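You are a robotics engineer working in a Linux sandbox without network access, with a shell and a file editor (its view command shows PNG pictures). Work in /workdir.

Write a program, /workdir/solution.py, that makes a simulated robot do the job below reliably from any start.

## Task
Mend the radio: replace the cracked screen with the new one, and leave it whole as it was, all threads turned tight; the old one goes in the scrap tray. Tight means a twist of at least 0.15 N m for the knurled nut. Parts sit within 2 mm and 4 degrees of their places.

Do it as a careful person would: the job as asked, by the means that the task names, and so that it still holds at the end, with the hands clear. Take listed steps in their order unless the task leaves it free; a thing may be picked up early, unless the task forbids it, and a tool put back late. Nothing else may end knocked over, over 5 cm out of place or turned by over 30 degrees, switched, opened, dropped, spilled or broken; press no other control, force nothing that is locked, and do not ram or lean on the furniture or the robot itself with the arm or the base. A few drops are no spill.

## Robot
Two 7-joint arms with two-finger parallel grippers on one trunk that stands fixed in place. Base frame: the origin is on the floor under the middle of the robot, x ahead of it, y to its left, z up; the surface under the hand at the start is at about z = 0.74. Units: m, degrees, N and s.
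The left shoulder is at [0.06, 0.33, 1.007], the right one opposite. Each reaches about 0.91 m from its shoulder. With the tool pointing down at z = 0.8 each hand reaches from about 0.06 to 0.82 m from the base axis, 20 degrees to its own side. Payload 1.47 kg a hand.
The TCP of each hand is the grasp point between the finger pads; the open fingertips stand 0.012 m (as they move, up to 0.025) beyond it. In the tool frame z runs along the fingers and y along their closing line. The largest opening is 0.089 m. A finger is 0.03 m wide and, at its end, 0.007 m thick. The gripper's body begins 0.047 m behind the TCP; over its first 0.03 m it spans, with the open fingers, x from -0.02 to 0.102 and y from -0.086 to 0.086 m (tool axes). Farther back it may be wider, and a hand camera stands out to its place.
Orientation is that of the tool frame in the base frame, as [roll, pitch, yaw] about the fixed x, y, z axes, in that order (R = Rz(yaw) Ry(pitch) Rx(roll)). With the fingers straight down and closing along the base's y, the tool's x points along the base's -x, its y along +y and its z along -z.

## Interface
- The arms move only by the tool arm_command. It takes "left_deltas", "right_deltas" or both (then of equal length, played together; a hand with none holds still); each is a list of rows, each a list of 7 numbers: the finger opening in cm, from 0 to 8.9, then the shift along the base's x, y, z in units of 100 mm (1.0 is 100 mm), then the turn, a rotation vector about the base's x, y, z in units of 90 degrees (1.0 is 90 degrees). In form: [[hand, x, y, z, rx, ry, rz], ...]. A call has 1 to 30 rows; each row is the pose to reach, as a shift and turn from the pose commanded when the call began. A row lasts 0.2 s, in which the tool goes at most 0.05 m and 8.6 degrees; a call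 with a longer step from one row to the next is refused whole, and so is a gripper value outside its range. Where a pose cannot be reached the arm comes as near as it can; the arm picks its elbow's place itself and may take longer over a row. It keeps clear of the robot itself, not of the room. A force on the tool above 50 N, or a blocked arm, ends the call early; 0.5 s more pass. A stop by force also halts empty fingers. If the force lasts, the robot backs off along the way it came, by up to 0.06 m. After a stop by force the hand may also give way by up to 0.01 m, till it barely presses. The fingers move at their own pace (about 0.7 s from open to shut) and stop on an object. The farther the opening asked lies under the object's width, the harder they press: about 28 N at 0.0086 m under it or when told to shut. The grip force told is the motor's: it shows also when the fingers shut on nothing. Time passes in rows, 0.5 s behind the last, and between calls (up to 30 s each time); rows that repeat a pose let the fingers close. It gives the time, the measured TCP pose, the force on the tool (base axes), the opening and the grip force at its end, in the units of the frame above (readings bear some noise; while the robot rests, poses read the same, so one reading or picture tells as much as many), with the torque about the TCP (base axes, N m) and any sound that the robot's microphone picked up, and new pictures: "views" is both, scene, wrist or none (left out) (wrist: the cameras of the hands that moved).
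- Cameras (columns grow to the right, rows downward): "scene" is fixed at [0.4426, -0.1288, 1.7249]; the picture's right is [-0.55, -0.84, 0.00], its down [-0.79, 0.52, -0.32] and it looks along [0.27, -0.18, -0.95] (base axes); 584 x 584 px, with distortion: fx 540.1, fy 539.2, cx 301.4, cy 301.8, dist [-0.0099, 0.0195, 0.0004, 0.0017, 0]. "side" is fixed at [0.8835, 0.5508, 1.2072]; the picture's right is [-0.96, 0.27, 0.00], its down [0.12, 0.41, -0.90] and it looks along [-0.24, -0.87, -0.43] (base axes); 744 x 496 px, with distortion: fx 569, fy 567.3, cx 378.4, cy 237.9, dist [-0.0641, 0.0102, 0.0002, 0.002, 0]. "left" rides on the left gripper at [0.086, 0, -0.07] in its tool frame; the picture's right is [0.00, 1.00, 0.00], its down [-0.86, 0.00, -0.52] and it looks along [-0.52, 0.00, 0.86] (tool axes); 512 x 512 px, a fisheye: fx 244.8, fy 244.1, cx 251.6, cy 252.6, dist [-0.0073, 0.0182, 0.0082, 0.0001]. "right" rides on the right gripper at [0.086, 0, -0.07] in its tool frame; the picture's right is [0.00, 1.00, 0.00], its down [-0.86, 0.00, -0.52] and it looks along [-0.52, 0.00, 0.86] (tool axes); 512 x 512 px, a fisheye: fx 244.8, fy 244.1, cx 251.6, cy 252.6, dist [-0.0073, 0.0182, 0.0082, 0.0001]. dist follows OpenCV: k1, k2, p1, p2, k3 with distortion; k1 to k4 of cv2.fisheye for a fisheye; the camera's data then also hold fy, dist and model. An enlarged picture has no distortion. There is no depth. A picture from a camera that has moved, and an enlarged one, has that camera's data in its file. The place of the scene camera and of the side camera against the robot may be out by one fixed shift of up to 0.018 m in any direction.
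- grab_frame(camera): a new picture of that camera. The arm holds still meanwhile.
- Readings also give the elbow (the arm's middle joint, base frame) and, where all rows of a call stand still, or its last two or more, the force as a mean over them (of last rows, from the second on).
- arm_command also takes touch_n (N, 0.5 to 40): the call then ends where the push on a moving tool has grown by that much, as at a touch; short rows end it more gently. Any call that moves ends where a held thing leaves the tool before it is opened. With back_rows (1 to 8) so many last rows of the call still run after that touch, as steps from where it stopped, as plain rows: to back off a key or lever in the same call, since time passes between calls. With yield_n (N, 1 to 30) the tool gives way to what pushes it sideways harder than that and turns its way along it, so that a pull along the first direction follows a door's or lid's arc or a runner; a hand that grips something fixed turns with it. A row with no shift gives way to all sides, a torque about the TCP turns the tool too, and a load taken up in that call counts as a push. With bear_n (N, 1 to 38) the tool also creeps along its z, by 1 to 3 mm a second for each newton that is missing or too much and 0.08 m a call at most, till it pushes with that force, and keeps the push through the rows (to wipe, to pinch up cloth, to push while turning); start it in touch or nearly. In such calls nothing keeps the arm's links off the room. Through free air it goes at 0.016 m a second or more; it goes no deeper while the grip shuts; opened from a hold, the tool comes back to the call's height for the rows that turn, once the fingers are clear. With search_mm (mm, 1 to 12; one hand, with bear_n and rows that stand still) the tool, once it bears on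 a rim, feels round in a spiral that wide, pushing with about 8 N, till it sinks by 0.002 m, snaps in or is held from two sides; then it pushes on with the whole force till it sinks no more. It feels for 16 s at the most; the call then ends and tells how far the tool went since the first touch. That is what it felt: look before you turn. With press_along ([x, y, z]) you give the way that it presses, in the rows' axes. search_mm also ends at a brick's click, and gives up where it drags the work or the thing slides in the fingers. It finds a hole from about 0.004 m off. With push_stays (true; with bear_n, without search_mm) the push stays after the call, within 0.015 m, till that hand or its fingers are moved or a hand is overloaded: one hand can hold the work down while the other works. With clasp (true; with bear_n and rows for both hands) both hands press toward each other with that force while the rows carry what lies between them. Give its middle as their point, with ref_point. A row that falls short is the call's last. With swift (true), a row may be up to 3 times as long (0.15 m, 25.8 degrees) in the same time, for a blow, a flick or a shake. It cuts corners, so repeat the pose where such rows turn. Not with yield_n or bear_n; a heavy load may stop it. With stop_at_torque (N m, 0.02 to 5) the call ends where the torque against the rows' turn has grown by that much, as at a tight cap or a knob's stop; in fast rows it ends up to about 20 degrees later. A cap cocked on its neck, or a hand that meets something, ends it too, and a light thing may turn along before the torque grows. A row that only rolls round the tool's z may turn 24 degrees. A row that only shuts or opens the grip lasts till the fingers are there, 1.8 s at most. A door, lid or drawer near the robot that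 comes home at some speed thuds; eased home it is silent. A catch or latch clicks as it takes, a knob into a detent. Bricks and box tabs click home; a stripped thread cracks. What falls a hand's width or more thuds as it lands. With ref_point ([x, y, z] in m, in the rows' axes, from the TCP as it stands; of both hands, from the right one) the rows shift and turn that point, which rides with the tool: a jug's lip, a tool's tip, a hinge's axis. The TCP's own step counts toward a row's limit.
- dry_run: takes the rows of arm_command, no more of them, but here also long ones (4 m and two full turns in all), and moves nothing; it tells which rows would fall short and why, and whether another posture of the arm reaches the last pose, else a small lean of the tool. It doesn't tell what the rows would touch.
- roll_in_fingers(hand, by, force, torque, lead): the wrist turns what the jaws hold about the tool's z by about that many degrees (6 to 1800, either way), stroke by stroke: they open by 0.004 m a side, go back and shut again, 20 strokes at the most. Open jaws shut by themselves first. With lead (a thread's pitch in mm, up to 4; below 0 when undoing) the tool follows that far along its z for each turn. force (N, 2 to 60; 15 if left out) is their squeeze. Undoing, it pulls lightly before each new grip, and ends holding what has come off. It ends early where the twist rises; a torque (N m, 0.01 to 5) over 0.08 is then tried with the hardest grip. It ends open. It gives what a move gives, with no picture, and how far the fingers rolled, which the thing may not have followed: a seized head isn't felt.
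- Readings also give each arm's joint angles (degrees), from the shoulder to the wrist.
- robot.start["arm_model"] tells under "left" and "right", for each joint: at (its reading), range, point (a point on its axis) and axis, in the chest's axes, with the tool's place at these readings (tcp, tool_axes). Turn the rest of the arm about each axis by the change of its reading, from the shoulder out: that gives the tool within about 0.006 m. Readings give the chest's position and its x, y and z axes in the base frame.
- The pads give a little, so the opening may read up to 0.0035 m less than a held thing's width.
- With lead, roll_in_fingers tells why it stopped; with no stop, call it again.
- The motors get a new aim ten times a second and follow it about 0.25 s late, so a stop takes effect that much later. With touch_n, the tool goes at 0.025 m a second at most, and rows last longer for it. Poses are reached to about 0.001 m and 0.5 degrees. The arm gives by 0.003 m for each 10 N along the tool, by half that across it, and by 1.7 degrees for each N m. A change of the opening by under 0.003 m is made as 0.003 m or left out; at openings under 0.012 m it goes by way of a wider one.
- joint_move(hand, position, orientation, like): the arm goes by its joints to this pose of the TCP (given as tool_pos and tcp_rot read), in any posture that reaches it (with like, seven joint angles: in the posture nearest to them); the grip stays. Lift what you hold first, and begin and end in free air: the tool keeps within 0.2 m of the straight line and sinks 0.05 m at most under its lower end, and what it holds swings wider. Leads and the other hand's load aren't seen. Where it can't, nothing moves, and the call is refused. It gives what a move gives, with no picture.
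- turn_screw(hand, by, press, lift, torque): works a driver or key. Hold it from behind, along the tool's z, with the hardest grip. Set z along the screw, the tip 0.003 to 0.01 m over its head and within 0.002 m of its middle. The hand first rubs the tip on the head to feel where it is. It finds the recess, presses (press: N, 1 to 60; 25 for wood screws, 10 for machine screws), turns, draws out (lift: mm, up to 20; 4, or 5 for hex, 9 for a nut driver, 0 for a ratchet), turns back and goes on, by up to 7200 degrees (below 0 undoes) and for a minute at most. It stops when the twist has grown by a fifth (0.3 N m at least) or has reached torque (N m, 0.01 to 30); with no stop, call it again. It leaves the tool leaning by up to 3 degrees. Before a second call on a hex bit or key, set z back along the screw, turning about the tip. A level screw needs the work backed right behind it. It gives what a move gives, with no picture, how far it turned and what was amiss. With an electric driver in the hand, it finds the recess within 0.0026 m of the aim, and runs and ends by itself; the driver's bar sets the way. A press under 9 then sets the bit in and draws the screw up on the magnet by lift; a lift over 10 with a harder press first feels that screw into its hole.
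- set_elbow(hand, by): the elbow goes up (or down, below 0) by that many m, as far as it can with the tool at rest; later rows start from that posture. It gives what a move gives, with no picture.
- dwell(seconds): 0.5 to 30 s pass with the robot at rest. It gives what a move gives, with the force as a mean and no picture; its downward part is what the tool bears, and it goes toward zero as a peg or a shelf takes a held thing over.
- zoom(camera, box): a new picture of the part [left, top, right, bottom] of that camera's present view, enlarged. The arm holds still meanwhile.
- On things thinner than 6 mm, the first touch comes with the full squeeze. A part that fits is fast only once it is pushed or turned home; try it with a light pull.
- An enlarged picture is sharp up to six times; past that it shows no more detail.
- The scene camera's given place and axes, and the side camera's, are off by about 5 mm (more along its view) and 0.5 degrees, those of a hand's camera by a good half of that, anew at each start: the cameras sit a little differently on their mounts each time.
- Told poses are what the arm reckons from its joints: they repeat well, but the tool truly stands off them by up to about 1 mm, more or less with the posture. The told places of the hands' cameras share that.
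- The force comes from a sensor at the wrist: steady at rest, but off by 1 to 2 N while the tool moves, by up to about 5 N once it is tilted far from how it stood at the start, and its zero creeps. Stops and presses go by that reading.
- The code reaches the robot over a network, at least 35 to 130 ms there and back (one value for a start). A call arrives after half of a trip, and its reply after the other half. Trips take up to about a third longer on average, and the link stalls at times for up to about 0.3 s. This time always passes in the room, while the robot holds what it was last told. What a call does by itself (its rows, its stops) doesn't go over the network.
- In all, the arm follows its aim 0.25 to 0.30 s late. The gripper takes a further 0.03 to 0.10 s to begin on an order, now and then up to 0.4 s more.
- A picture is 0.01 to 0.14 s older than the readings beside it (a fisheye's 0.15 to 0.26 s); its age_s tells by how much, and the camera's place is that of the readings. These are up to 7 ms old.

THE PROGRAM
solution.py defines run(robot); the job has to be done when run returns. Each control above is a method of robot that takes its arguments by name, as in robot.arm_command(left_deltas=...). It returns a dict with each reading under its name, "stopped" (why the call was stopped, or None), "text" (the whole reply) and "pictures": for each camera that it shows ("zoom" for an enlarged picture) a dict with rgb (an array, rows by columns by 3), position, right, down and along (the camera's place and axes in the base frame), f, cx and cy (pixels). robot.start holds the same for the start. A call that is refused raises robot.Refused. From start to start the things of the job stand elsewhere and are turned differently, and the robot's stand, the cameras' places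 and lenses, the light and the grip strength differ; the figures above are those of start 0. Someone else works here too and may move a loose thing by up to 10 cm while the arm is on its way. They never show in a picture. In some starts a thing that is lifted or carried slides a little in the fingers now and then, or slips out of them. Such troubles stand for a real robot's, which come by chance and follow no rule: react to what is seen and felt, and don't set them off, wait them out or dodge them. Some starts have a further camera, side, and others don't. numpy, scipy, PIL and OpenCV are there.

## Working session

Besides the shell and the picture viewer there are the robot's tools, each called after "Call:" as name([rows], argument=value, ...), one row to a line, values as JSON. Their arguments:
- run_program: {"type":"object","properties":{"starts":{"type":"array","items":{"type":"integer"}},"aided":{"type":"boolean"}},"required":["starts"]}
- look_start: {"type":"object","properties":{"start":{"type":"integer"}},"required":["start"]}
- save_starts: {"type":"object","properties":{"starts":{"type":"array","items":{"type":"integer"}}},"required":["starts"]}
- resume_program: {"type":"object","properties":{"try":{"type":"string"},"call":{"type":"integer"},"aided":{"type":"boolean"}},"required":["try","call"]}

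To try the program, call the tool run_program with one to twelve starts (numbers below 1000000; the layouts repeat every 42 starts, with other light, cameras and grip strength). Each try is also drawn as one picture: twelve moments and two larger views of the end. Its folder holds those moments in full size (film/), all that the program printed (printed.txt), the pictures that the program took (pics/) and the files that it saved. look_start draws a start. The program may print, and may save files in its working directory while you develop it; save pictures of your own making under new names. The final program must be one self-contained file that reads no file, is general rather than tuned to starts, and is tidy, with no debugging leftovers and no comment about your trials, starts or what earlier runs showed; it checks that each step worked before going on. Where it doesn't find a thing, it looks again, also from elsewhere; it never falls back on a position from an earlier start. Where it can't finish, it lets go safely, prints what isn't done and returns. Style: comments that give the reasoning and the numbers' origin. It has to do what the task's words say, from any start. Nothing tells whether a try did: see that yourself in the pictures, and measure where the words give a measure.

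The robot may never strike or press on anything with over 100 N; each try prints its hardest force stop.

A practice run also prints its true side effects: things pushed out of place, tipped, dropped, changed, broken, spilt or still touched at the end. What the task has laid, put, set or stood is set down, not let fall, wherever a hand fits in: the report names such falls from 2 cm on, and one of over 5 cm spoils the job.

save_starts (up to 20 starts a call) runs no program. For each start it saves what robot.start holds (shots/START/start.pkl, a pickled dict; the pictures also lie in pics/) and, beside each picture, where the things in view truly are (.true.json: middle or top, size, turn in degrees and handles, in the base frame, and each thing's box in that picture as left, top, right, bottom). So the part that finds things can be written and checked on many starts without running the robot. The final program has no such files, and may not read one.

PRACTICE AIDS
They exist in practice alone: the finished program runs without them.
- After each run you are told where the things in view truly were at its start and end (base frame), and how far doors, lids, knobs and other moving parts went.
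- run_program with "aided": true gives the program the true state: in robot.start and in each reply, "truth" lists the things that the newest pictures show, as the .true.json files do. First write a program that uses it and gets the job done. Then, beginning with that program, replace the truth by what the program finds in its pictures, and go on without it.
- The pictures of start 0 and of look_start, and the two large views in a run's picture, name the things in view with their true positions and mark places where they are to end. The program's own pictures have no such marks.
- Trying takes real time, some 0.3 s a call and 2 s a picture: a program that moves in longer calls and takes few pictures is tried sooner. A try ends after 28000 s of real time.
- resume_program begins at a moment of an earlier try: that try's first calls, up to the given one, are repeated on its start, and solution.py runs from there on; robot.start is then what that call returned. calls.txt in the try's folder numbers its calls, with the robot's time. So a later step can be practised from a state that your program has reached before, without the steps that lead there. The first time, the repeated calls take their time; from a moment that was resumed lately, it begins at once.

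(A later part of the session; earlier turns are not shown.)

```bash
cd /workdir && sed -n 420,710p src/c_job.py
```

```text
        def in_range(T):  # both tilts are reached from here
            return 0.45 < norm((T - arm.shoulder)[:2, 3]) < 0.53

        def off_course(yaw):
            return abs(wrap(yaw_of(part.pose) + yaw - arm.outward(part.pose)))

        spot, yaw = self.free_spot(part, part.pose, in_range), min(part.yaws, key=off_course)
        if distance(part.pose, spot) > 0.03 or off_course(yaw) > 20:
            self.relay(part, arm, spot, in_range)
            return
        # The fingers are 30 mm wide. So placed, one corner passes 2 mm over the mat at first, and the other one
        # meets the mat after the turn while the part is within 4 mm of it.
        grasp = pose(yaw=yaw) @ hand(length / 2 - 4.5 * MM, 0, max(13.5 * MM, height / 2), 0, 50) @ pose(z=-TIP)
        self.pick(arm, part, grasp)
        self.set_down(arm, hand(*spot[:2, 3], TABLE + 8 * MM, arm.outward(spot), -35) @ pose(z=-TIP) @ arm.held)

    def in_tray(self, T):
        """Whether T lies over the tray's floor (124 x 94 mm), with room for half a small part round it."""
        return (abs(apply(inv(self.tray.pose), T[:3, 3])) < [0.052, 0.037, TRAY.size[2] / 2]).all()

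    def rescue(self, part):
        """Finds a part that has fallen, and handles it till it shows upright on the mat or on its own stud."""
        if part in self.nuts:  # on its stud it may be fast already, and would take the radio along
            self.find_radio()
        for _ in range(8):  # three quarter turns at most, and the part may have to be laid anew for each
            T = self.find(part)
            if part.tumbled:
                self.turn_over(part)
                continue
            on_mat = T[2, 3] < TABLE + 2.5 * MM and lean(T, np.eye(4)) < 5 and not self.in_tray(T)
            on_stud = part in self.nuts and self.plate.fitted and distance(T, self.body.pose @ part.seat) < 4 * MM
            if on_mat or on_stud:
                part.fitted, part.lost = on_stud, False
                return
            self.set_aside(self.pick_anyhow(part))
            part.lost = True
        raise Trouble(f'the {part.name} does not come to lie upright')

    def free_hands(self):
        for arm in self.arms:
            if arm.part:
                self.set_aside(arm)
            elif arm.opening == 0:
                arm.open()

    def recover(self):
        """Brings about the state that every step begins from: empty hands, and each part in its seat or on the mat."""
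        self.free_hands()
        for part in self.parts:
            if part.lost:
                self.rescue(part)

    # ------------------------------------------------------------ the nuts

    def on_nut(self, nut, yaw):
        return self.body.pose @ nut.seat @ nut.grasp(yaw - yaw_of(self.body.pose), 0)

    def grip_nut(self, nut, wrist):
        """Takes a nut on its stud, with the last joint wound to this angle so that a whole stroke is free."""
        self.find_radio()
        arm = self.use(self.right)
        arm.open_for(NUT.size[0])
        arm.go(arm.above(self.on_nut(nut, arm.outward(nut.pose))))
        arm.wind(wrist)
        self.confirm_radio(arm)
        tool = self.on_nut(nut, yaw_of(arm.aim))
        arm.go(arm.above(tool))
        if not arm.lower(tool, 5, 5 * MM):
            raise Trouble(f'something is in the way of the fingers at the {nut.name}')
        arm.shut_on(nut)
        return arm

    def regrip(self, arm, nut, degrees):
        """Rolls back for another stroke, and follows the nut along its thread."""
        arm.open()
        arm.roll(degrees)
        arm.move(self.on_nut(nut, yaw_of(arm.aim)))
        arm.shut_on(nut)

    @staticmethod
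    def lift_nut(arm, nut):
        nut.turned, nut.pose = THREAD, arm.tool @ inv(nut.grasp(0, 0))
        arm.hold(nut)
        arm.wind(0)

    def unscrew(self, nut):
        if not nut.fitted:
            return
        arm = self.grip_nut(nut, 140)
        for _ in range(2 * THREAD // STROKE):
            arm.roll(STROKE)
            nut.turned += STROKE
            if nut.turned >= THREAD and not arm.tug():
                self.lift_nut(arm, nut)
                self.set_aside(arm)
                return
            self.regrip(arm, nut, -STROKE)
        raise Trouble(f'the {nut.name} does not come off')

    def catch_thread(self, arm, nut):
        """The first stroke, under a light push since the shutting fingers lift a loose nut by up to 2 mm."""
        arm.lower(moved(arm.aim, -4 * MM * UP), 3, 2 * MM)
        arm.rise(-MM)
        arm.roll(-STROKE)
        if not arm.tug():
            self.lift_nut(arm, nut)
            raise Trouble(f'the {nut.name} did not catch its thread')
        nut.turned = THREAD - STROKE
        self.regrip(arm, nut, STROKE)

    def screw_on(self, nut):
        """Runs the nut down till the twist rises, then goes on in small steps and reads the twist at rest each time."""
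        self.install(self.plate)
        self.install(nut)
        arm = self.grip_nut(nut, -140)
        if nut.turned >= THREAD:
            self.catch_thread(arm, nut)
        room, firm, feel = STROKE, 0, 0
        while firm < 2:
            if nut.turned < -3 * STROKE:
                nut.turned = 0
                raise Trouble(f'the {nut.name} does not come tight')
            if room < 6:
                self.regrip(arm, nut, STROKE - room)
                room = STROKE
            before = yaw_of(arm.aim)
            if feel:  # a stop comes late and lets the twist off; 8 steps take that up again, or show it was false
                arm.roll(-6)
                twist = arm.read('moment')[2] - arm.idle_twist
                firm += twist >= TIGHT
                feel = 8 if twist > TIGHT / 2 else feel - 1
            elif arm.roll(-room, 23.9 if nut.turned > 3 * STROKE else 12, stop_at_torque=TIGHT):
                feel = 8
            turn = (before - yaw_of(arm.aim) + 20) % 360 - 20
            room, nut.turned = room - turn, nut.turned - turn
        arm.open()
        if nut.turned > 3 * STROKE:  # the thread may catch up to a turn early or late, but no more
            self.unscrew(nut)
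            raise Trouble(f'the {nut.name} jammed on its way down')

    # ------------------------------------------------------------ the other parts

    def remove(self, part):
        if part.fitted:
            self.find_radio()
            self.set_aside(self.pick_anyhow(part))

    def bin_place(self, arm, grasp):
        """How the screen is to lie on the tray's floor, 4 mm up, so that the hand points straight out from its arm."""
        return pose(*self.tray.pose[:2, 3], TABLE + 4 * MM, arm.outward(self.tray.pose) - yaw_of(grasp))

    def bin_grasp(self, arm):
        """A clear grasp that gets the cracked screen into the tray, or None. In the radio there is no room to tilt."""
        screen = self.old
        return next((grasp for grasp in self.grasps(arm, screen, [screen.pose], 0 if screen.fitted else 55)
                     if arm.serves(grasp, self.bin_place(arm, grasp)) and not self.clashes(screen, grasp)), None)

    def scrap(self):
        screen, tray = self.old, self.tray
        self.find(tray)
        self.locate(screen)
        if self.in_tray(screen.pose):
            return
        # The right hand gets 0.72 m out with little tilt; beyond that the nearer arm carries it.
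        arm = min(self.arms, key=lambda arm: max(distance(arm.shoulder, tray.pose), 0.72))
        if self.bin_grasp(arm) is None or screen.fitted and arm is self.left:
            self.relay(screen, arm, tray.pose)
        grasp = self.bin_grasp(arm)
        if grasp is None:
            raise Trouble('the scrap tray is out of reach')
        self.pick(arm, screen, grasp)
        arm.go(arm.above(self.bin_place(arm, inv(arm.held)) @ inv(arm.held)))
        tray.pose = self.confirm(arm, tray)
        self.set_down(arm, self.bin_place(arm, inv(arm.held)))
        if not self.in_tray(self.find(screen)):
            raise Trouble('the cracked screen does not show in the tray')
        screen.lost = False

    def fitting_grasp(self, part):
        """A clear grasp for the right hand and the part's place in the radio's axes, turned least; or None.

        The hand stays upright so as to clear the sticks; only the plate's high lug allows some tilt."""
        places = [part.seat @ pose(yaw=yaw) for yaw in range(0, 360, part.shape.period or 30)]
        places.sort(key=lambda place: angle(self.body.pose @ place, part.pose))
        for place in places:
            for grasp in self.grasps(self.right, part, [part.pose, self.body.pose @ place], 15 * (part is self.plate)):
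                if not self.clashes(part, grasp):
                    return grasp, place
        return None

    def install(self, part):
        if part.fitted:
            return
        arm = self.right
        self.find_radio()
        self.find(part)
        if self.fitting_grasp(part) is None:
            self.relay(part, arm, self.body.pose)
        choice = self.fitting_grasp(part)
        if choice is None:
            raise Trouble(f'the hand cannot take the {part.name} to its seat')
        grasp, place = choice
        self.pick(arm, part, grasp)

        # The seats leave about 0.5 mm of play, which is also the arm's scatter: after a miss, it tries all round.
        for shift in [STILL, *(apply(arm.tool @ pose(yaw=yaw), [MM, 0, 0]) - arm.tool[:3, 3]
                               for yaw in (180, 0, 120, -120, 60, -60))]:
            if self.insert(arm, place, shift):
                break
        else:
            raise Trouble(f'the {part.name} does not go into its seat')
        arm.let_go()

        # Till it has been seen in its seat, it counts as fallen.
        part.pose, part.lost = self.body.pose @ place, True
        arm.move(arm.above(arm.aim), step=0.02)
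        seen = self.confirm(arm, part)
        if distance(seen, part.pose) > 3 * MM or lean(seen, part.pose) > (10 if part in self.nuts else 4):
            raise Trouble(f'the {part.name} does not sit in its seat')
        part.fitted, part.lost = True, False

    def insert(self, arm, place, shift):
        """Measures the radio and the held part, and lowers that into its place. Returns whether it went home."""
        part = arm.part
        hover = arm.above(self.body.pose @ place @ inv(arm.held))
        arm.go(hover @ pose(-0.1 * (part is self.plate)))  # the plate would hide the radio
        self.confirm_radio(arm)
        seat = moved(self.body.pose @ place, shift)
        arm.go(arm.above(seat @ inv(arm.held)))
        if not self.measure_hold(arm):
            raise Trouble(f'the {part.name} cannot be made out in the fingers')
        tool = seat @ inv(arm.held)
        arm.go(arm.above(tool))
        arm.feel_down(tool, part.entry + 4 * MM, 3)

        # A chamfer feels like a rim at first, but gives way to a push: 4 mm of the arm's give make about 6 N.
        last, left = np.inf, (arm.tool - tool)[2, 3]
        while 2 * MM < left < min(last - MM, part.entry + 3 * MM):
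            arm.move(moved(tool, UP * max(left - 4 * MM, 0)), step=MM, rest=2)
            if part is self.plate and (arm.tool - tool)[2, 3] > left - MM:  # the frame has play: it may catch the rim
                arm.rub()
            last, left = left, (arm.tool - tool)[2, 3]
        if left <= 2 * MM:
            return True
        arm.move(moved(arm.aim, UP * (arm.tool - arm.aim)[2, 3]))
        return part in self.nuts and arm.tug()  # one that has slid down in the fingers is home sooner

    # ------------------------------------------------------------ the whole job

    def steps(self):
        yield 'find the radio', self.calibrate
        yield 'find the scrap tray and the new screen', self.survey
        for nut in self.nuts:
            yield f'unscrew the {nut.name}', partial(self.unscrew, nut)
        for part in (self.plate, self.frame):
            yield f'take out the {part.name}', partial(self.remove, part)
        yield 'put the cracked screen in the scrap tray', self.scrap
        for part in (self.new, self.frame, self.plate):
            yield f'fit the {part.name}', partial(self.install, part)
        for nut in self.nuts:
            yield f'screw the {nut.name} on tight', partial(self.screw_on, nut)
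        yield 'see that the cracked screen still lies in the tray', self.scrap

    def attempt(self, name, *actions):
        """Does the actions in turn, and begins again after trouble, up to 8 times. Returns whether they got done."""
        for _ in range(8):
            try:
                for action in actions:
                    action()
                return True
            except (Trouble, self.robot.Refused) as trouble:
                print(f'{name}: {trouble}')
        return False

    def withdraw(self, arm):
        """Parks the arm. What it could not set aside, it first lowers onto whatever is under it."""
        if arm.part:
            arm.lower(moved(arm.aim, UP * (TABLE - arm.aim[2, 3])), 3, 2 * MM)
            arm.let_go()
        self.park(arm)


def run(robot):
    job = Job(robot)
    steps = list(job.steps())
    while steps and job.attempt(steps[0][0], job.recover, steps[0][1]):
        print(f'done: {steps.pop(0)[0]}')
    job.attempt('free the hands', job.free_hands)
    for arm in job.arms:
        job.attempt(f'take the {arm.side} hand away', partial(job.withdraw, arm))
    print('not done: ' + '; '.join(name for name, _ in steps) if steps else 'the radio is mended')
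```

```bash
cd /workdir && cat src/a_vision.py
```

```text
"""Mends the radio: takes it apart, scraps the cracked screen, fits the new one and screws it together again.

The order is that of the instruction sheet on the table, backward and then forward: two knurled nuts, face plate,
screen frame, screen. Things are found by their colour in wide pictures and then measured by fitting their edges in
enlarged pictures of the hand's camera. A part and its seat are measured by the same camera from the same place, so
that most errors of the arm and of the camera cancel. The right hand does the work; the left one only carries what
lies beyond the right one's reach.

Lengths are in metres and angles in degrees, unless a comment says otherwise.
"""
from contextlib import suppress
from functools import partial
from itertools import product

import cv2
import numpy as np
from numpy.linalg import inv, norm
from scipy.optimize import least_squares
from scipy.spatial.transform import Rotation

MM = 0.001
TABLE = 0.74  # the table's height, from the robot's description
UP = np.array([0.0, 0.0, 1.0])
STILL = np.zeros(3)


# ---------------------------------------------------------------- poses (4 x 4 matrices)

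def pose(x=0.0, y=0.0, z=0.0, yaw=0.0, pitch=0.0, roll=0.0):
    T = np.eye(4)
    T[:3, :3] = Rotation.from_euler('xyz', [roll, pitch, yaw], degrees=True).as_matrix()
    T[:3, 3] = x, y, z
    return T


def nudge(v):
    """The pose of a shift (m) and a rotation vector (rad)."""
    T = np.eye(4)
    T[:3, :3] = Rotation.from_rotvec(v[3:]).as_matrix()
    T[:3, 3] = v[:3]
    return T


def apply(T, points):
    return np.asarray(points) @ T[:3, :3].T + T[:3, 3]


def moved(T, shift, turn=STILL):
    """T shifted, and turned about its own origin by a rotation vector, both in base axes."""
    T = T.copy()
    T[:3, 3] += shift
    T[:3, :3] = Rotation.from_rotvec(turn, degrees=True).as_matrix() @ T[:3, :3]
    return T


def yaw_of(T):
    return np.degrees(np.arctan2(T[1, 0], T[0, 0]))


def level(T, z):
    """T laid level at the height z."""
    return pose(*T[:2, 3], z, yaw_of(T))


def wrap(degrees):
    return (degrees + 180) % 360 - 180


def rotvec(A, B):
    """The turn from pose A to pose B, in base axes."""
    return Rotation.from_matrix(B[:3, :3] @ A[:3, :3].T).as_rotvec(degrees=True)


def distance(A, B):
    return norm(A[:3, 3] - B[:3, 3])


def angle(A, B):
    return norm(rotvec(A, B))


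def lean(A, B):
    """The angle between the z axes of two poses."""
    return np.degrees(np.arccos(min(A[:3, 2] @ B[:3, 2], 1)))


# ---------------------------------------------------------------- what the things look like

# The paints, as log(R / G), log(B / G) and log(G) less those of the teal mat in the same picture: the light and the
# camera's colour cast drop out of that difference. 'board' is the green circuit board.
COLOURS = {'mat': (0, 0, 0), 'pale': (0.33, -0.04, 0.1), 'dark': (0.36, 0.03, -1.1), 'blue': (-0.1, 0.7, -0.5),
           'brass': (0.58, -0.75, -0.1), 'red': (1.5, 0, -1.05), 'board': (-0.3, -0.5, -0.4)}

# Mixes of R, G and B that are higher on each paint than on whatever lies next to it.
WHITE, BLACK = np.array([1.0, 0, 0]), np.array([0, -0.5, -0.5])
BLUE, BRASS, RED = np.array([0, -1.0, 1]), np.array([1.0, 0, -1]), np.array([1.0, -1, 0])
EITHER = np.array([0, 1.0, 0])  # for an edge that may be bright on either side


class Loop:
    """An edge of a thing: a level rounded rectangle (all in mm) with the paint `mix` inside, or outside of a hole.

    `others` are (inset, height) of further edges of the same wall; the one that stands out most makes the outline.
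    Of a `bare` loop only the side that faces away from the camera is used, as the near side shows too little."""

    def __init__(self, size, radius, z, mix, at=(0, 0), others=(), bare=False, hole=False):
        half = np.array(size) / 2 - radius
        points, normals = [], []
        for quarter, signs in enumerate([(1, 1), (-1, 1), (-1, -1), (1, -1)]):
            centre = at + half * signs
            count = int(radius * np.pi / 2)  # a point for each mm of a corner, and for each 1.5 mm of a side
            for turn in (quarter + (np.arange(count) + 0.5) / max(count, 1)) * np.pi / 2:
                normals.append(np.array([np.cos(turn), np.sin(turn)]))
                points.append(centre + radius * normals[-1])
            normal = np.round([np.cos((quarter + 1) * np.pi / 2), np.sin((quarter + 1) * np.pi / 2)])
            along, length = np.array([-normal[1], normal[0]]), 2 * half[quarter % 2]
            for s in np.linspace(1, length - 1, int(length / 1.5)):
                normals.append(normal)
                points.append(centre + radius * normal + s * along)
        self.points = np.c_[points, np.full(len(points), z)] * MM
        self.normals = np.c_[normals, np.zeros(len(points))]
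        self.levels = np.array([self.points] + [self.points - self.normals * inset * MM + UP * (height - z) * MM
                                                for inset, height in others])
        self.mix, self.bare, self.hole = -mix if hole else mix, bare, hole

    def outline(self, eye):
        """The points that stand out against the background as seen from `eye`, and which of them are of use."""
        ray, sign = self.levels - eye, -1 if self.hole else 1
        outermost = (sign * (ray * self.normals).sum(-1) / abs(ray[..., 2])).argmax(0)
        facing = sign * (ray[0] * self.normals).sum(-1) < 0
        return self.levels[outermost, np.arange(len(outermost))], ~(facing & self.bare)


def ring(diameter, z, mix, **more):
    return Loop((diameter, diameter), diameter / 2, z, mix, **more)


def wheel(head, diameter, boss, boss_diameter, mix):
    """The outline of a nut that stands on its rim, with its boss toward x. Its edges are upright circles."""
    loop = Loop((head, diameter), 0, diameter / 2, mix, at=(-boss / 2, 0))
    x, y, z = loop.points.T
    on_boss = (loop.normals[:, 0] > 0) & (abs(y) < boss_diameter / 2 * MM)
    x[on_boss] += boss * MM
    radius = np.where(on_boss, boss_diameter, diameter) / 2 * MM
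    loop.levels = np.array([np.c_[x, y * share, z + side * np.sqrt(radius ** 2 - (y * share) ** 2)]
                            for share in (0.999, 0.95, 0.85) for side in (-1, 1)])
    return loop


class Shape:
    """A thing's looks, with the origin in the middle of its underside.

    It looks the same after a turn by `period` (0: round). Its first `area` loops bound the face that has its colour.
    `posts` are loops that are not looked for, but that stand in the fingers' way. A fit counts by `trust`."""

    def __init__(self, size, colour, period, area, loops, posts=(), trust=1.0):
        self.size, self.colour, self.period, self.trust = np.array(size) * MM, colour, period, trust
        self.area, self.loops = loops[:area], loops
        self.tops = np.concatenate([loop.points for loop in (*loops, *posts)])
        self.top = loops[0].points[0, 2]
        self.radius = np.hypot(*self.size[:2]) / 2
        self.large = self.radius > 0.05

    def nearest(self, T, reference):
        """Of the poses that look the same as T, the one turned least from the reference."""
        turn = wrap(yaw_of(reference) - yaw_of(T))
        return T @ pose(yaw=round(turn / self.period) * self.period if self.period else turn)


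# All sizes are measured on the things themselves. The radio's x runs from its left to its right stick, its y from
# the screen to the handle.
PLATE = Shape((170, 150, 34), 'pale', 360, 4, [
    Loop((170, 150), 12, 16, WHITE, others=[(0, 0)]),
    Loop((45, 45), 0, 16, WHITE, at=(-46, 14), bare=True, hole=True),  # the windows for the sticks and the screen
    Loop((45, 45), 0, 16, WHITE, at=(46, 14), bare=True, hole=True),
    Loop((61, 41), 0, 16, WHITE, at=(0, -46), bare=True, hole=True)],
    posts=[Loop((14, 22), 0, 34, WHITE, at=(0, 4))])  # the lug to lift it by
BODY = Shape((170, 150, 66), 'dark', 360, 1, [
    Loop((170, 150), 12, 26, BLACK, bare=True),
    ring(38.2, 43.5, WHITE, at=(-46, 14)), ring(34, 43.5, WHITE, at=(-46, 14), hole=True),  # rings round the sticks
    ring(38.2, 43.5, WHITE, at=(46, 14)), ring(34, 43.5, WHITE, at=(46, 14), hole=True)],
    posts=[ring(10, 66, WHITE, at=(-46, 14)), ring(10, 66, WHITE, at=(46, 14)),  # sticks, studs and handle
           ring(6, 52, BRASS, at=(-64, -50)), ring(6, 52, BRASS, at=(64, -50)),
           Loop((90, 40), 10, 18, WHITE, at=(0, 95))])
FRAME = Shape((65, 45, 17.5), 'blue', 180, 2, [
    Loop((65, 45), 2, 12, BLUE, others=[(0, 0), (2.5, 17.5)]),
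    Loop((47, 27), 0, 17.5, BLUE, others=[(0, 15)], hole=True)])
SCREEN = Shape((52, 32, 19), 'pale', 180, 1, [
    Loop((45.9, 25.9), 0, 19, WHITE), Loop((52, 32), 0, 19, EITHER)])  # the window, and its dark but glossy bezel
NUT = Shape((24.5, 24.5, 14), 'brass', 0, 1, [
    ring(23.45, 14, BRASS, others=[(-0.33, 13.4)], bare=True), ring(6.6, 14, BRASS, hole=True)])
TRAY = Shape((130, 100, 25), 'red', 180, 1, [Loop((130, 100), 8, 25, RED, others=[(0, 0)])])


def block(size, colour, mix, **more):
    """A plain rectangle. Much else fits that at some height or other, so it never counts as a sure fit."""
    return Shape(size, colour, 180, 1, [Loop(size[:2], 0, size[2], mix, **more)], trust=0.8)


# How a part that has fallen may lie: upside down, on its edge or on its end. Quarter turns about y set it upright.
TUMBLED = {
    FRAME: [Shape((45, 65, 17.5), 'blue', 180, 2, [
                Loop((45, 65), 2, 17.5, BLUE, others=[(0, 5.5), (2.5, 0)]),
                Loop((27, 47), 0, 0, BLUE, others=[(0, 2.5), (-3, 17.5)], hole=True)]),
            block((17.5, 65, 45), 'blue', BLUE, others=[(0, 0)])],
    SCREEN: [block(size, 'pale', WHITE) for size in ((32, 52, 19), (19, 52, 32), (19, 32, 52))],
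    NUT: [Shape((24.5, 24.5, 14), 'brass', 0, 1, [
              ring(23.8, 10, BRASS, bare=True), ring(6.6, 14, BRASS, hole=True)]),
          Shape((14, 24.5, 24.5), 'brass', 360, 1, [wheel(10, 24.5, 4, 13, BRASS)])]}


# ---------------------------------------------------------------- pictures

def grid(centre, half, z, step):
    xs, ys = (c + np.arange(-round(h / step), round(h / step) + 1) * step for c, h in zip(centre, half))
    return np.stack(np.meshgrid(xs, ys, [z], indexing='ij'), -1)[:, :, 0]


class View:
    """A picture with its camera. Boxes in `blockers` (pose, low corner, high corner) hide what lies behind them."""

    def __init__(self, picture, camera=None, mat=None, blockers=()):
        self.picture, self.blockers = picture, blockers
        self.rgb = cv2.GaussianBlur(picture['rgb'].astype(np.float32), (0, 0), 0.7)  # against the grain
        told = np.array([picture[key] for key in ('right', 'down', 'along', 'position')]).T
        self.camera = np.r_[told, [[0, 0, 0, 1]]] if camera is None else camera
        self.mat = self.mat_tone() if mat is None else mat

    def mat_tone(self):
        """The mat's tone: it covers most of the table ahead of the robot, and has far less red than green."""
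        points = grid((0.55, -0.05), (0.25, 0.45), TABLE, 5 * MM)
        tones = self.tones(points)[self.shows(points)]
        teal = tones[(tones[:, 0] < -0.2) & (abs(tones[:, 1]) < 0.25)]
        return np.median(teal if len(teal) > 100 else tones, axis=0)

    def project(self, points):
        """Pixels of points in the base frame, by OpenCV's lens models."""
        camera, picture = self.camera, self.picture
        x, y, z = np.moveaxis((points - camera[:3, 3]) @ camera[:3, :3], -1, 0)
        k = picture.get('dist')
        if picture.get('model') == 'fisheye':
            r = np.maximum(np.hypot(x, y), 1e-9)
            t = np.arctan2(r, z)
            scale = t * np.polyval([k[3], k[2], k[1], k[0], 1], t * t) / r
            a, b = x * scale, y * scale
        else:
            a, b = x / np.maximum(z, 1e-6), y / np.maximum(z, 1e-6)
            if k is not None:
                r2 = np.minimum(a * a + b * b, 2)  # the polynomial would fold far points back into the picture
                scale = np.polyval([k[4], k[1], k[0], 1], r2)
                a, b = (a * scale + 2 * k[2] * a * b + k[3] * (r2 + 2 * a * a),
                        b * scale + 2 * k[3] * a * b + k[2] * (r2 + 2 * b * b))
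        return np.stack([picture['cx'] + picture['f'] * a, picture['cy'] + picture.get('fy', picture['f']) * b], -1)

    def shows(self, points):
        """Which points lie in the picture and behind no blocker."""
        pixels = self.project(points)
        seen = ((pixels > 2) & (pixels < np.array(self.rgb.shape[1::-1]) - 3)).all(-1)
        seen &= (points - self.camera[:3, 3]) @ self.camera[:3, 2] > 0
        for T, low, high in self.blockers:
            eye = apply(inv(T), self.camera[:3, 3])
            ray = apply(inv(T), points) - eye + 1e-12
            a, b = (low - eye) / ray, (high - eye) / ray
            enter, leave = np.minimum(a, b).max(-1), np.maximum(a, b).min(-1)
            seen &= ~((enter < leave) & (leave > 0) & (enter < 1))
        return seen

    def sample(self, pixels):
        pixels = pixels.astype(np.float32)
        return cv2.remap(self.rgb, pixels[..., 0], pixels[..., 1], cv2.INTER_LINEAR)

    def tones(self, points):
        """log(R / G), log(B / G) and log(G) at a grid of points."""
        logs = np.log(self.sample(self.project(points)) + 4)  # the 4 keeps the grain of black places small
        return np.stack([logs[..., 0] - logs[..., 1], logs[..., 2] - logs[..., 1], logs[..., 1]], -1)

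    def colours(self, points):
        """The name of the colour at a grid of points, or '' where unseen. Brightness counts less, for the shadows."""
        tones = (self.tones(points) - self.mat)[..., None, :]
        nearest = (((tones - list(COLOURS.values())) * [1, 1, 0.3]) ** 2).sum(-1).argmin(-1)
        return np.where(self.shows(points), np.array(list(COLOURS))[nearest], '')


def candidates(view, shape, z, centre, half, count):
    """Rough poses (score, pose), best first: where the shape's colour fills its face and not a 4 mm band round it."""
    step = 2 * MM if shape.large or max(half) > 0.2 else MM
    points = grid(centre, np.array(half) + shape.radius, z + shape.top, step)
    colours = view.colours(points)
    found = ((colours == shape.colour) + 0.4 * (colours == '')).astype(np.float32)  # unseen: neither for nor against
    n, band = int((shape.radius + 8 * MM) / step), np.ones((2 * round(4 * MM / step) + 1,) * 2, np.uint8)
    best, best_yaw = np.full(found.shape, -1.0), np.zeros(found.shape)
    for yaw in np.arange(0, shape.period or 1, 3 if shape.large else 6):
        inside, holes = np.zeros((2, 2 * n + 1, 2 * n + 1), np.uint8)
        for loop in shape.area:
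            corners = np.round((apply(pose(yaw=yaw), loop.points)[:, 1::-1] / step + n) * 16).astype(np.int32)
            cv2.fillPoly(holes if loop.hole else inside, [corners], 1, shift=4)
        rim = cv2.dilate(inside, band) - inside + holes
        inside -= holes
        score = cv2.filter2D(found, -1, inside / inside.sum() - rim / rim.sum(), borderType=cv2.BORDER_CONSTANT)
        best_yaw[score > best] = yaw
        best = np.maximum(best, score)
    result = []
    for _ in range(count):
        i, j = np.unravel_index(best.argmax(), best.shape)
        result.append((best[i, j], pose(*points[i, j, :2], z, best_yaw[i, j])))
        best[norm(points - points[i, j], axis=-1) < shape.radius] = -1
    return result


def match_edges(view, shape, T, span):
    """Looks across each visible edge point, `span` either way, for the strongest step of its paint.

    Returns the points in the thing's axes, their normals and found places in the picture, each step's contrast,
    and its distance from where it was expected."""
    eye = apply(inv(T), view.camera[:3, 3])
    points, normals, mixes = [], [], []
    for loop in shape.loops:
        outline, keep = loop.outline(eye)
        keep &= view.shows(apply(T, outline))
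        points.append(outline[keep])
        normals.append(loop.normals[keep])
        mixes.append(np.tile(loop.mix, (keep.sum(), 1)))
    points, normals, mixes = map(np.concatenate, (points, normals, mixes))
    if len(points) < 25:  # under half a nut's outline: too little to tell anything from
        return np.zeros((0, 3)), np.zeros((0, 2)), np.zeros((0, 2)), np.zeros(0), np.zeros(0)
    pixels = view.project(apply(T, points))
    outward = view.project(apply(T, points + normals * MM)) - pixels
    along = view.project(apply(T, points + np.cross(UP, normals) * MM)) - pixels
    across = along[:, ::-1] * [1, -1] / norm(along, axis=1, keepdims=True)
    scale = (across * outward).sum(1)
    across, scale = across * np.sign(scale)[:, None], abs(scale) / MM + 1e-9
    reach = np.clip(span * np.median(scale), 2, 100)

    # A profile in half pixels, averaged along the edge; the step is taken over 2 pixels, which covers the blur.
    steps = np.arange(-np.ceil(reach) - 2, np.ceil(reach) + 2.1, 0.5)
    lines = pixels[:, None] + across[:, None] * steps[:, None]
    rgb = sum(view.sample(lines + along[:, None] * s) for s in (-0.4, 0, 0.4)) / 3
    profile = (rgb * mixes[:, None]).sum(-1)
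    fall = (profile[:, :-4] - profile[:, 4:]) / (rgb.mean((1, 2))[:, None] + 10)
    fall = np.where((mixes == EITHER).all(1)[:, None], abs(fall) * (span < 2 * MM), fall)  # from afar, any would do

    # Nearer steps are preferred, and a parabola through the peak places it between the samples.
    steps, rows = steps[2:-2], np.arange(len(points))
    peak = (fall * np.exp(-0.5 * (steps / reach) ** 2))[:, 1:-1].argmax(1) + 1
    before, top, after = (fall[rows, peak + d] for d in (-1, 0, 1))
    offset = steps[peak] + 0.5 * np.clip(0.5 * (after - before) / np.maximum(2 * top - before - after, 1e-6), -1, 1)
    return points, across, pixels + across * offset[:, None], top, offset / scale


CONTRAST = 0.08  # the least step that counts as an edge, as a share of the brightness: well above the grain
SURE, LIKELY = 0.8, 0.6  # shares of the edges found: shadows and things in front cost a true fit up to a quarter

# How freely a fit may shift (mm) and turn (degrees) a thing along its own axes. Even a thing that lies on the table
# gets some play in height, since the tool stands off its told pose by up to 1 mm.
UNTILTED, ASKEW = (20, 20, 4, 0, 0, 10), (20, 20, 10, 10, 10, 10)
UNITS = np.array([MM] * 3 + [np.pi / 180] * 3)
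FINE, NEAR, WIDE = (1.5, 1, 0.6), (4, 2, 1, 0.6), (8, 4, 2, 1, 0.6)  # mm, ever narrower searches for the edges


def fit(view, shape, T, play=UNTILTED, spans=NEAR):
    """Moves the shape onto the edges in the view. Returns the share of its edges that were found, and its pose."""
    play = np.array(play) * UNITS * [1, 1, 1, 1, 1, shape.period > 0]
    x = np.zeros(6)
    for span in spans:
        points, across, found, contrast, _ = match_edges(view, shape, T @ nudge(x * play), span * MM)

        def misfit(x):
            return ((view.project(apply(T @ nudge(x * play), points)) - found) * across).sum(1)

        slope = np.stack([(misfit(x + 1e-3 * e) - misfit(x)) / 1e-3 for e in np.eye(6)], 1)
        for tolerance in (4 * span, 2 * span, span, span):  # pixels; matches that stay far off lose their weight
            error = misfit(x)
            weight = (contrast > CONTRAST) / (1 + (error / tolerance) ** 2) ** 2 / 4
            x -= np.linalg.solve(slope.T * weight @ slope + np.eye(6), slope.T * weight @ error + x)
    *_, contrast, offset = match_edges(view, shape, T @ nudge(x * play), MM)
    found = (contrast > CONTRAST) & (abs(offset) < 0.6 * MM)
    return found.mean() if len(found) else 0.0, T @ nudge(x * play)


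def best_of(fits):
    return max(fits, key=lambda found: found[0], default=(0.0, None))


def refit(view, shape, T):
    """The best fit near T. A wide search alone may be drawn to a stronger edge nearby."""
    return best_of(fit(view, shape, T, UNTILTED, spans) for spans in (FINE, NEAR, WIDE))


def recognise(view, shape, guess, half):
    """The best level fit of the shape within `half` of the guess.

    The face plate's outline fits just as well half a turn round, so its windows always get to choose between both."""
    flips = [pose(yaw=yaw) for yaw in ((0, 180) if shape.period == 360 else (0,))]
    best = best_of(refit(view, shape, guess @ flip) for flip in flips)
    if best[0] < SURE:
        roughs = candidates(view, shape, guess[2, 3], guess[:2, 3], (half, half), 2)
        best = best_of([best, *(refit(view, shape, T @ flip) for (_, T), flip in product(roughs, flips))])
    return best[0], shape.nearest(best[1], guess)


def fit_askew(view, shape, T, doubt):
    """A fit for a part that may have slid down or tilted. A tilt under `doubt` has to fit clearly better to count."""
    plain = best_of([refit(view, shape, T),
                     *(fit(view, shape, moved(T, -slide * MM * UP), UNTILTED, FINE) for slide in (2, 4, 6, 8))])
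    tilted = best_of(fit(view, shape, plain[1], ASKEW, spans) for spans in (FINE, NEAR))
    best = tilted if tilted[0] > plain[0] + (0.1 if lean(T, tilted[1]) < doubt else -0.02) else plain
    if best[0] < SURE:  # a fit finds its way from some 10 degrees off, so steeper tilts need their own beginnings
        top = pose(z=shape.top)
        steep = best_of(fit(view, shape, P @ top @ pose(pitch=pitch, roll=roll) @ inv(top), ASKEW, WIDE)
                        for P, pitch, roll in product((T, plain[1]), (0, -18, 18), (0, -18, 18)))
        best = steep if steep[0] > best[0] + 0.1 else best

    # Glare can wash out a screen's window. Its edges then also fit those of the bezel, as if it lay 6 mm higher.
    stayed = fit(view, shape, T, UNTILTED, FINE)
    risen = (best[1] - stayed[1])[2, 3] > 3 * MM and lean(T, best[1]) < 5
    return stayed if risen and best[0] < stayed[0] + 0.1 else best


def cracked(view, T):
    """Whether the screen at T shows the blots of the cracked one, which cover a third of its window.

    They are bluer than the mat, by 0.05 to 0.25 in log(B / G); a sound window is greener, by 0.04 to 0.12."""
    tones = view.tones(apply(T, grid((0, 0), (20 * MM, 10 * MM), SCREEN.top, MM))) - view.mat
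    darkest = tones[tones[..., 2] <= np.percentile(tones[..., 2], 15)]
    return np.median(darkest[:, 1]) > 0


def camera_seat(sightings, z):
    """How the camera truly sits on the hand, from (told camera, seen pose) of one level thing at the height z.

    The thing must come out at the same place however the hand is rolled. Returns the camera's correction in its own
    axes, and the worst misfit in units of what a sighting is good for (0.25 mm, 0.12 degrees)."""
    play = np.array([3, 3, 3, 0.4, 0.4, 0.4]) * UNITS  # the mount's tolerance, from the robot's description
    first = sightings[0][1]

    def misfit(x):
        true = pose(first[0, 3] + x[6] * MM, first[1, 3] + x[7] * MM, z, yaw_of(first) + x[8])
        seen = [camera @ nudge(x[:6] * play) @ inv(camera) @ T for camera, T in sightings]
        errors = [np.r_[(T - true)[:3, 3] / (0.25 * MM), rotvec(true, T) / 0.12] for T in seen]
        return np.concatenate([x[:6], *errors])

    result = least_squares(misfit, np.zeros(9))
    return nudge(result.x[:6] * play), abs(result.fun).max()
```

```bash
cd /workdir && cat dev/r180.py dev/drop.py dev/hook.py dev/ed.py; ls runs | tail -30; ls old
```

```text
def run(robot):
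    start = dict(robot.start); start['pictures'] = {}
    for c in ('scene', 'right', 'left'):
        start['pictures'][c] = robot.grab_frame(camera=c)['pictures'][c]
    R = _Robot(robot); R.start = start
    job = Job(R)
    job.right.set_fingers(0.0415)
    job.plate.pose = pose(.378, -.097, TABLE + .026, -75)
    job.calibrate(); job.survey()
    n = job.nuts[0]
    n.fitted, n.lost, n.turned, n.pose = False, True, THREAD, pose(.3132, -.0468, .8055, 173)
    steps = list(job.steps())[2:3]
    try:
        while steps and job.attempt(steps[0][0], job.recover, steps[0][1]):
            print(f'done: {steps.pop(0)[0]}')
    except Exception: print(_tb.format_exc())
    job.free_hands()
    for arm in job.arms: job.withdraw(arm)
    print('LEFT', [s[0] for s in steps])

# ======== forced drops (development only)
_D = dict(rng=None, left=4, carry=False)
def _drop(arm, how):
    _D['left'] -= 1
    print('DROP', arm.part.name, how, '#%d' % _S['n'], _show(arm.tool @ arm.held))
    opening = arm.opening
    arm.set_fingers(arm.width + 0.012)
    arm.set_fingers(0.0)
_hold = Arm.hold
def _h(self, part):
    if _D['rng'] is None:
        _D['rng'] = np.random.default_rng(int(self.robot.start['pictures']['scene']['rgb'].sum()))
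    r = _D['rng'].random()
    _D['carry'] = False
    if _D['left'] and r < 0.25:
        self.part, self.held, part.fitted = part, inv(self.tool) @ part.pose, False
        self.rise(min(_D['rng'].uniform(0.01, 0.045), (self.above(self.aim) - self.aim)[2, 3]), step=8 * MM)
        _drop(self, 'lifting')
    _hold(self, part)
    _D['carry'] = _D['left'] and r > 0.85
Arm.hold = _h
_travel = Arm.travel
def _t(self, T):
    if self.part and _D['carry'] and distance(self.aim, T) > 0.04:
        _D['carry'] = False
        self.move(moved(self.aim, (T - self.aim)[:3, 3] * _D['rng'].uniform(0, 1)), step=0.025)
        _drop(self, 'carrying')
    return _travel(self, T)
Arm.travel = _t
_note = Arm.note
def _n(self, reply):
    if 'truth' in reply: _S['truth'] = reply['truth']
    return _note(self, reply)
Arm.note = _n


# ======== development hook
import time as _time, pickle as _pickle, traceback as _tb, sys as _sys, os as _os
np.set_printoptions(precision=2, suppress=True, linewidth=220)
_S = dict(n=0, job=None, depth=0)
_NAMES = {id(v): k for k, v in list(globals().items()) if isinstance(v, Shape)}
_NAMES.update({id(t): _NAMES[id(k)] + ('_flip', '_edge', '_end')[i] for k, ts in TUMBLED.items() for i, t in enumerate(ts)})
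_print = print
def print(*a):
    with open('log.txt', 'a') as f: _print(*a, file=f)
    if not str(a[0]).startswith(('  ', 'done')): _print(*a)
def _show(T): return 'None' if T is None else '(%.1f %.1f %.1f | %.1f %.1f %.1f)' % (*(T[:3, 3] * 1000), *Rotation.from_matrix(T[:3, :3]).as_euler('xyz', degrees=True))
def _log(*a): print('  [%6.1f #%d]' % (_S['job'].right.readings['clock'] if _S['job'] else 0, _S['n']), *a)
def _caller():
    f = _sys._getframe(2)
    while f.f_code.co_name.startswith(('<', 'best_of', '_')): f = f.f_back
    return f.f_code.co_name + '<' + f.f_back.f_code.co_name
def _draw(view, shape, P, q):
    if hasattr(view, 'number') and q >= getattr(view, 'best', -1):
        view.best = q
        im = (255 * np.clip(view.picture['rgb'] / 255 * 1.5, 0, 1) ** .8).astype(np.uint8)[..., ::-1].copy()
        pts, ac, fo, c, off = match_edges(view, shape, P, MM)
        for p, cc, o in zip(view.project(apply(P, pts)), c, off):
            cv2.circle(im, tuple(np.round(p * 8).astype(int)), 8, (0, 255, 0) if cc > CONTRAST and abs(o) < .6 * MM else (0, 0, 255), -1, cv2.LINE_AA, 3)
        cv2.imwrite('f%04d.jpg' % view.number, im)
def _wrap(fn, tag):
    def g(view, shape, T, *a, **k):
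        _S['depth'] += 1
        try: q, P = fn(view, shape, T, *a, **k)
        finally: _S['depth'] -= 1
        if not _S['depth']:
            _log(tag, _NAMES.get(id(shape)), _caller(), _show(P), 'd', _show(inv(T) @ P), 'q %.2f' % q, 'pic', getattr(view, 'number', '-'))
            _draw(view, shape, P, q)
        return q, P
    return g
fit, fit_askew, recognise, refit = _wrap(fit, 'fit'), _wrap(fit_askew, 'askew'), _wrap(recognise, 'recog'), _wrap(refit, 'fit')
_cand = candidates
def candidates(view, shape, z, centre, half, count):
    r = _cand(view, shape, z, centre, half, count)
    if not _S['depth']: _log('cand', _NAMES.get(id(shape)), ' '.join('%.2f(%d %d %d)' % (s, *T[:3, 3] * 1000) for s, T in r))
    return r
_view = Arm.view
def _v(self, *a, **k):
    v = _view(self, *a, **k); v.number = _S['n']
    _pickle.dump(dict(picture={k: x for k, x in v.picture.items() if k != 'rgb'}, png=cv2.imencode('.png', v.picture['rgb'])[1], camera=v.camera, mat=v.mat, blockers=v.blockers, tool=self.tool), open('v%04d.pkl' % v.number, 'wb'))
    return v
Arm.view = _v
class _Robot:
    def __init__(s, r): s._r, s.start, s.Refused = r, r.start, r.Refused
    def __getattr__(s, name):
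        def call(**k):
            _S['n'] += 1
            r = getattr(s._r, name)(**k)
            if name in ('arm_command', 'joint_move', 'roll_in_fingers'):
                h = k.get('hand') or ('left' if 'left_deltas' in k else 'right'); rows = k.get(h + '_deltas', [[0] * 7])
                opts = {a: b for a, b in k.items() if 'deltas' not in a}
                j = r[h + '_joint angles']
                print('    [%6.1f #%d]' % (r['clock'], _S['n']), h[0], _sys._getframe(2).f_code.co_name, len(rows), np.array(rows[-1]) * [1, 100, 100, 100, 90, 90, 90], opts or '', '->', np.array(r[h + '_tool_pos']) * 1000, r[h + '_tcp_rot'], 'F', r[h + '_ft_force'], 'Mz', r[h + '_moment'][2], 'w', r[h + '_grip_width'], 'g', r[h + '_gripper_force'], 'j', '%d %d %d %d' % (j[0], j[1], j[2], j[6]), '|', ' / '.join(r['text'].split('chest axes')[1].split('\n')[1:])[:330].replace("the force on the tool changed by as much as was asked; the commanded pose now lies on the row's line, as far along as the tool got", 'TOUCH'))
            return r
        return call
_init = Job.__init__
def _i(self, robot): _init(self, robot); _S['job'] = self
Job.__init__ = _i
_cal = camera_seat
def camera_seat(s, z):
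    m, r = _cal(s, z); _log('mount', _show(m), 'misfit %.1f' % r); return m, r
_spot = Job.free_spot
def _fs(self, part, near, usable):
    T = _spot(self, part, near, usable); _log('spot', part.name, _show(T))
    im = cv2.cvtColor(self.mat.astype(np.uint8) * 120, cv2.COLOR_GRAY2BGR)
    for t, P in [(t, P) for t in self.things for P in (t.pose, t.spot) if P is not None] + [(part, T)]:
        cv2.circle(im, tuple(np.round((P[1::-1, 3] - self.ground[0, 0, 1::-1]) / .005).astype(int)), int(t.shape.radius / .005), (0, 0, 255) if P is T else (0, 255, 255))
    cv2.imwrite('spot%04d.png' % _S['n'], im[::-1, ::-1])
    return T
Job.free_spot = _fs
_att = Job.attempt
def _a(self, name, *actions):
    _log('step', name)
    st = dict(name=name, mat=np.packbits(self.mat), things=[{k: v for k, v in vars(t).items() if k in ('pose', 'spot', 'fitted', 'lost', 'turned')} for t in self.things],
              arms=[dict(mount=a.mount, aim=a.aim, opening=a.opening, width=a.width, mat=a.first_view.mat) for a in self.arms], parked=[a.side for a in self.parked])
    _pickle.dump(st, open('state%04d.pkl' % _S['n'], 'wb'))
    return _att(self, name, *actions)
Job.attempt = _a
_run = run
def run(robot):
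    try: _run(_Robot(robot))
    except Exception: print(_tb.format_exc())
    print('END clock', _S['job'].right.readings['clock'], 'calls', _S['n'])
def edit(f,*pairs):
    f='/workdir/src/'+f; s=open(f).read()
    for a,b in zip(pairs[::2],pairs[1::2]):
        assert s.count(a)==1,(s.count(a),a)
        s=s.replace(a,b)
    open(f,'w').write(s)
def between(f,a,b,new):
    f='/workdir/src/'+f; s=open(f).read(); assert s.count(a)==1,(s.count(a),a); i=s.index(a); j=s.index(b,i) if b else len(s)
    open(f,'w').write(s[:i]+new+s[j:])
043_start232
043_start233
043_start234
043_start235
044_start228
045_start160
045_start161
045_start162
045_start163
045_start164
045_start165
045_start166
045_start167
045_start168
045_start169
045_start170
045_start171
046_start172
046_start173
046_start174
046_start175
046_start176
046_start177
046_start178
046_start179
046_start180
046_start181
046_start182
046_start183
047_start180
final_candidate_1.py
final_candidate_2.py
solution_022_dev.py
src_020
src_026
src_030
src_032
src_035
src_043
src_044
```

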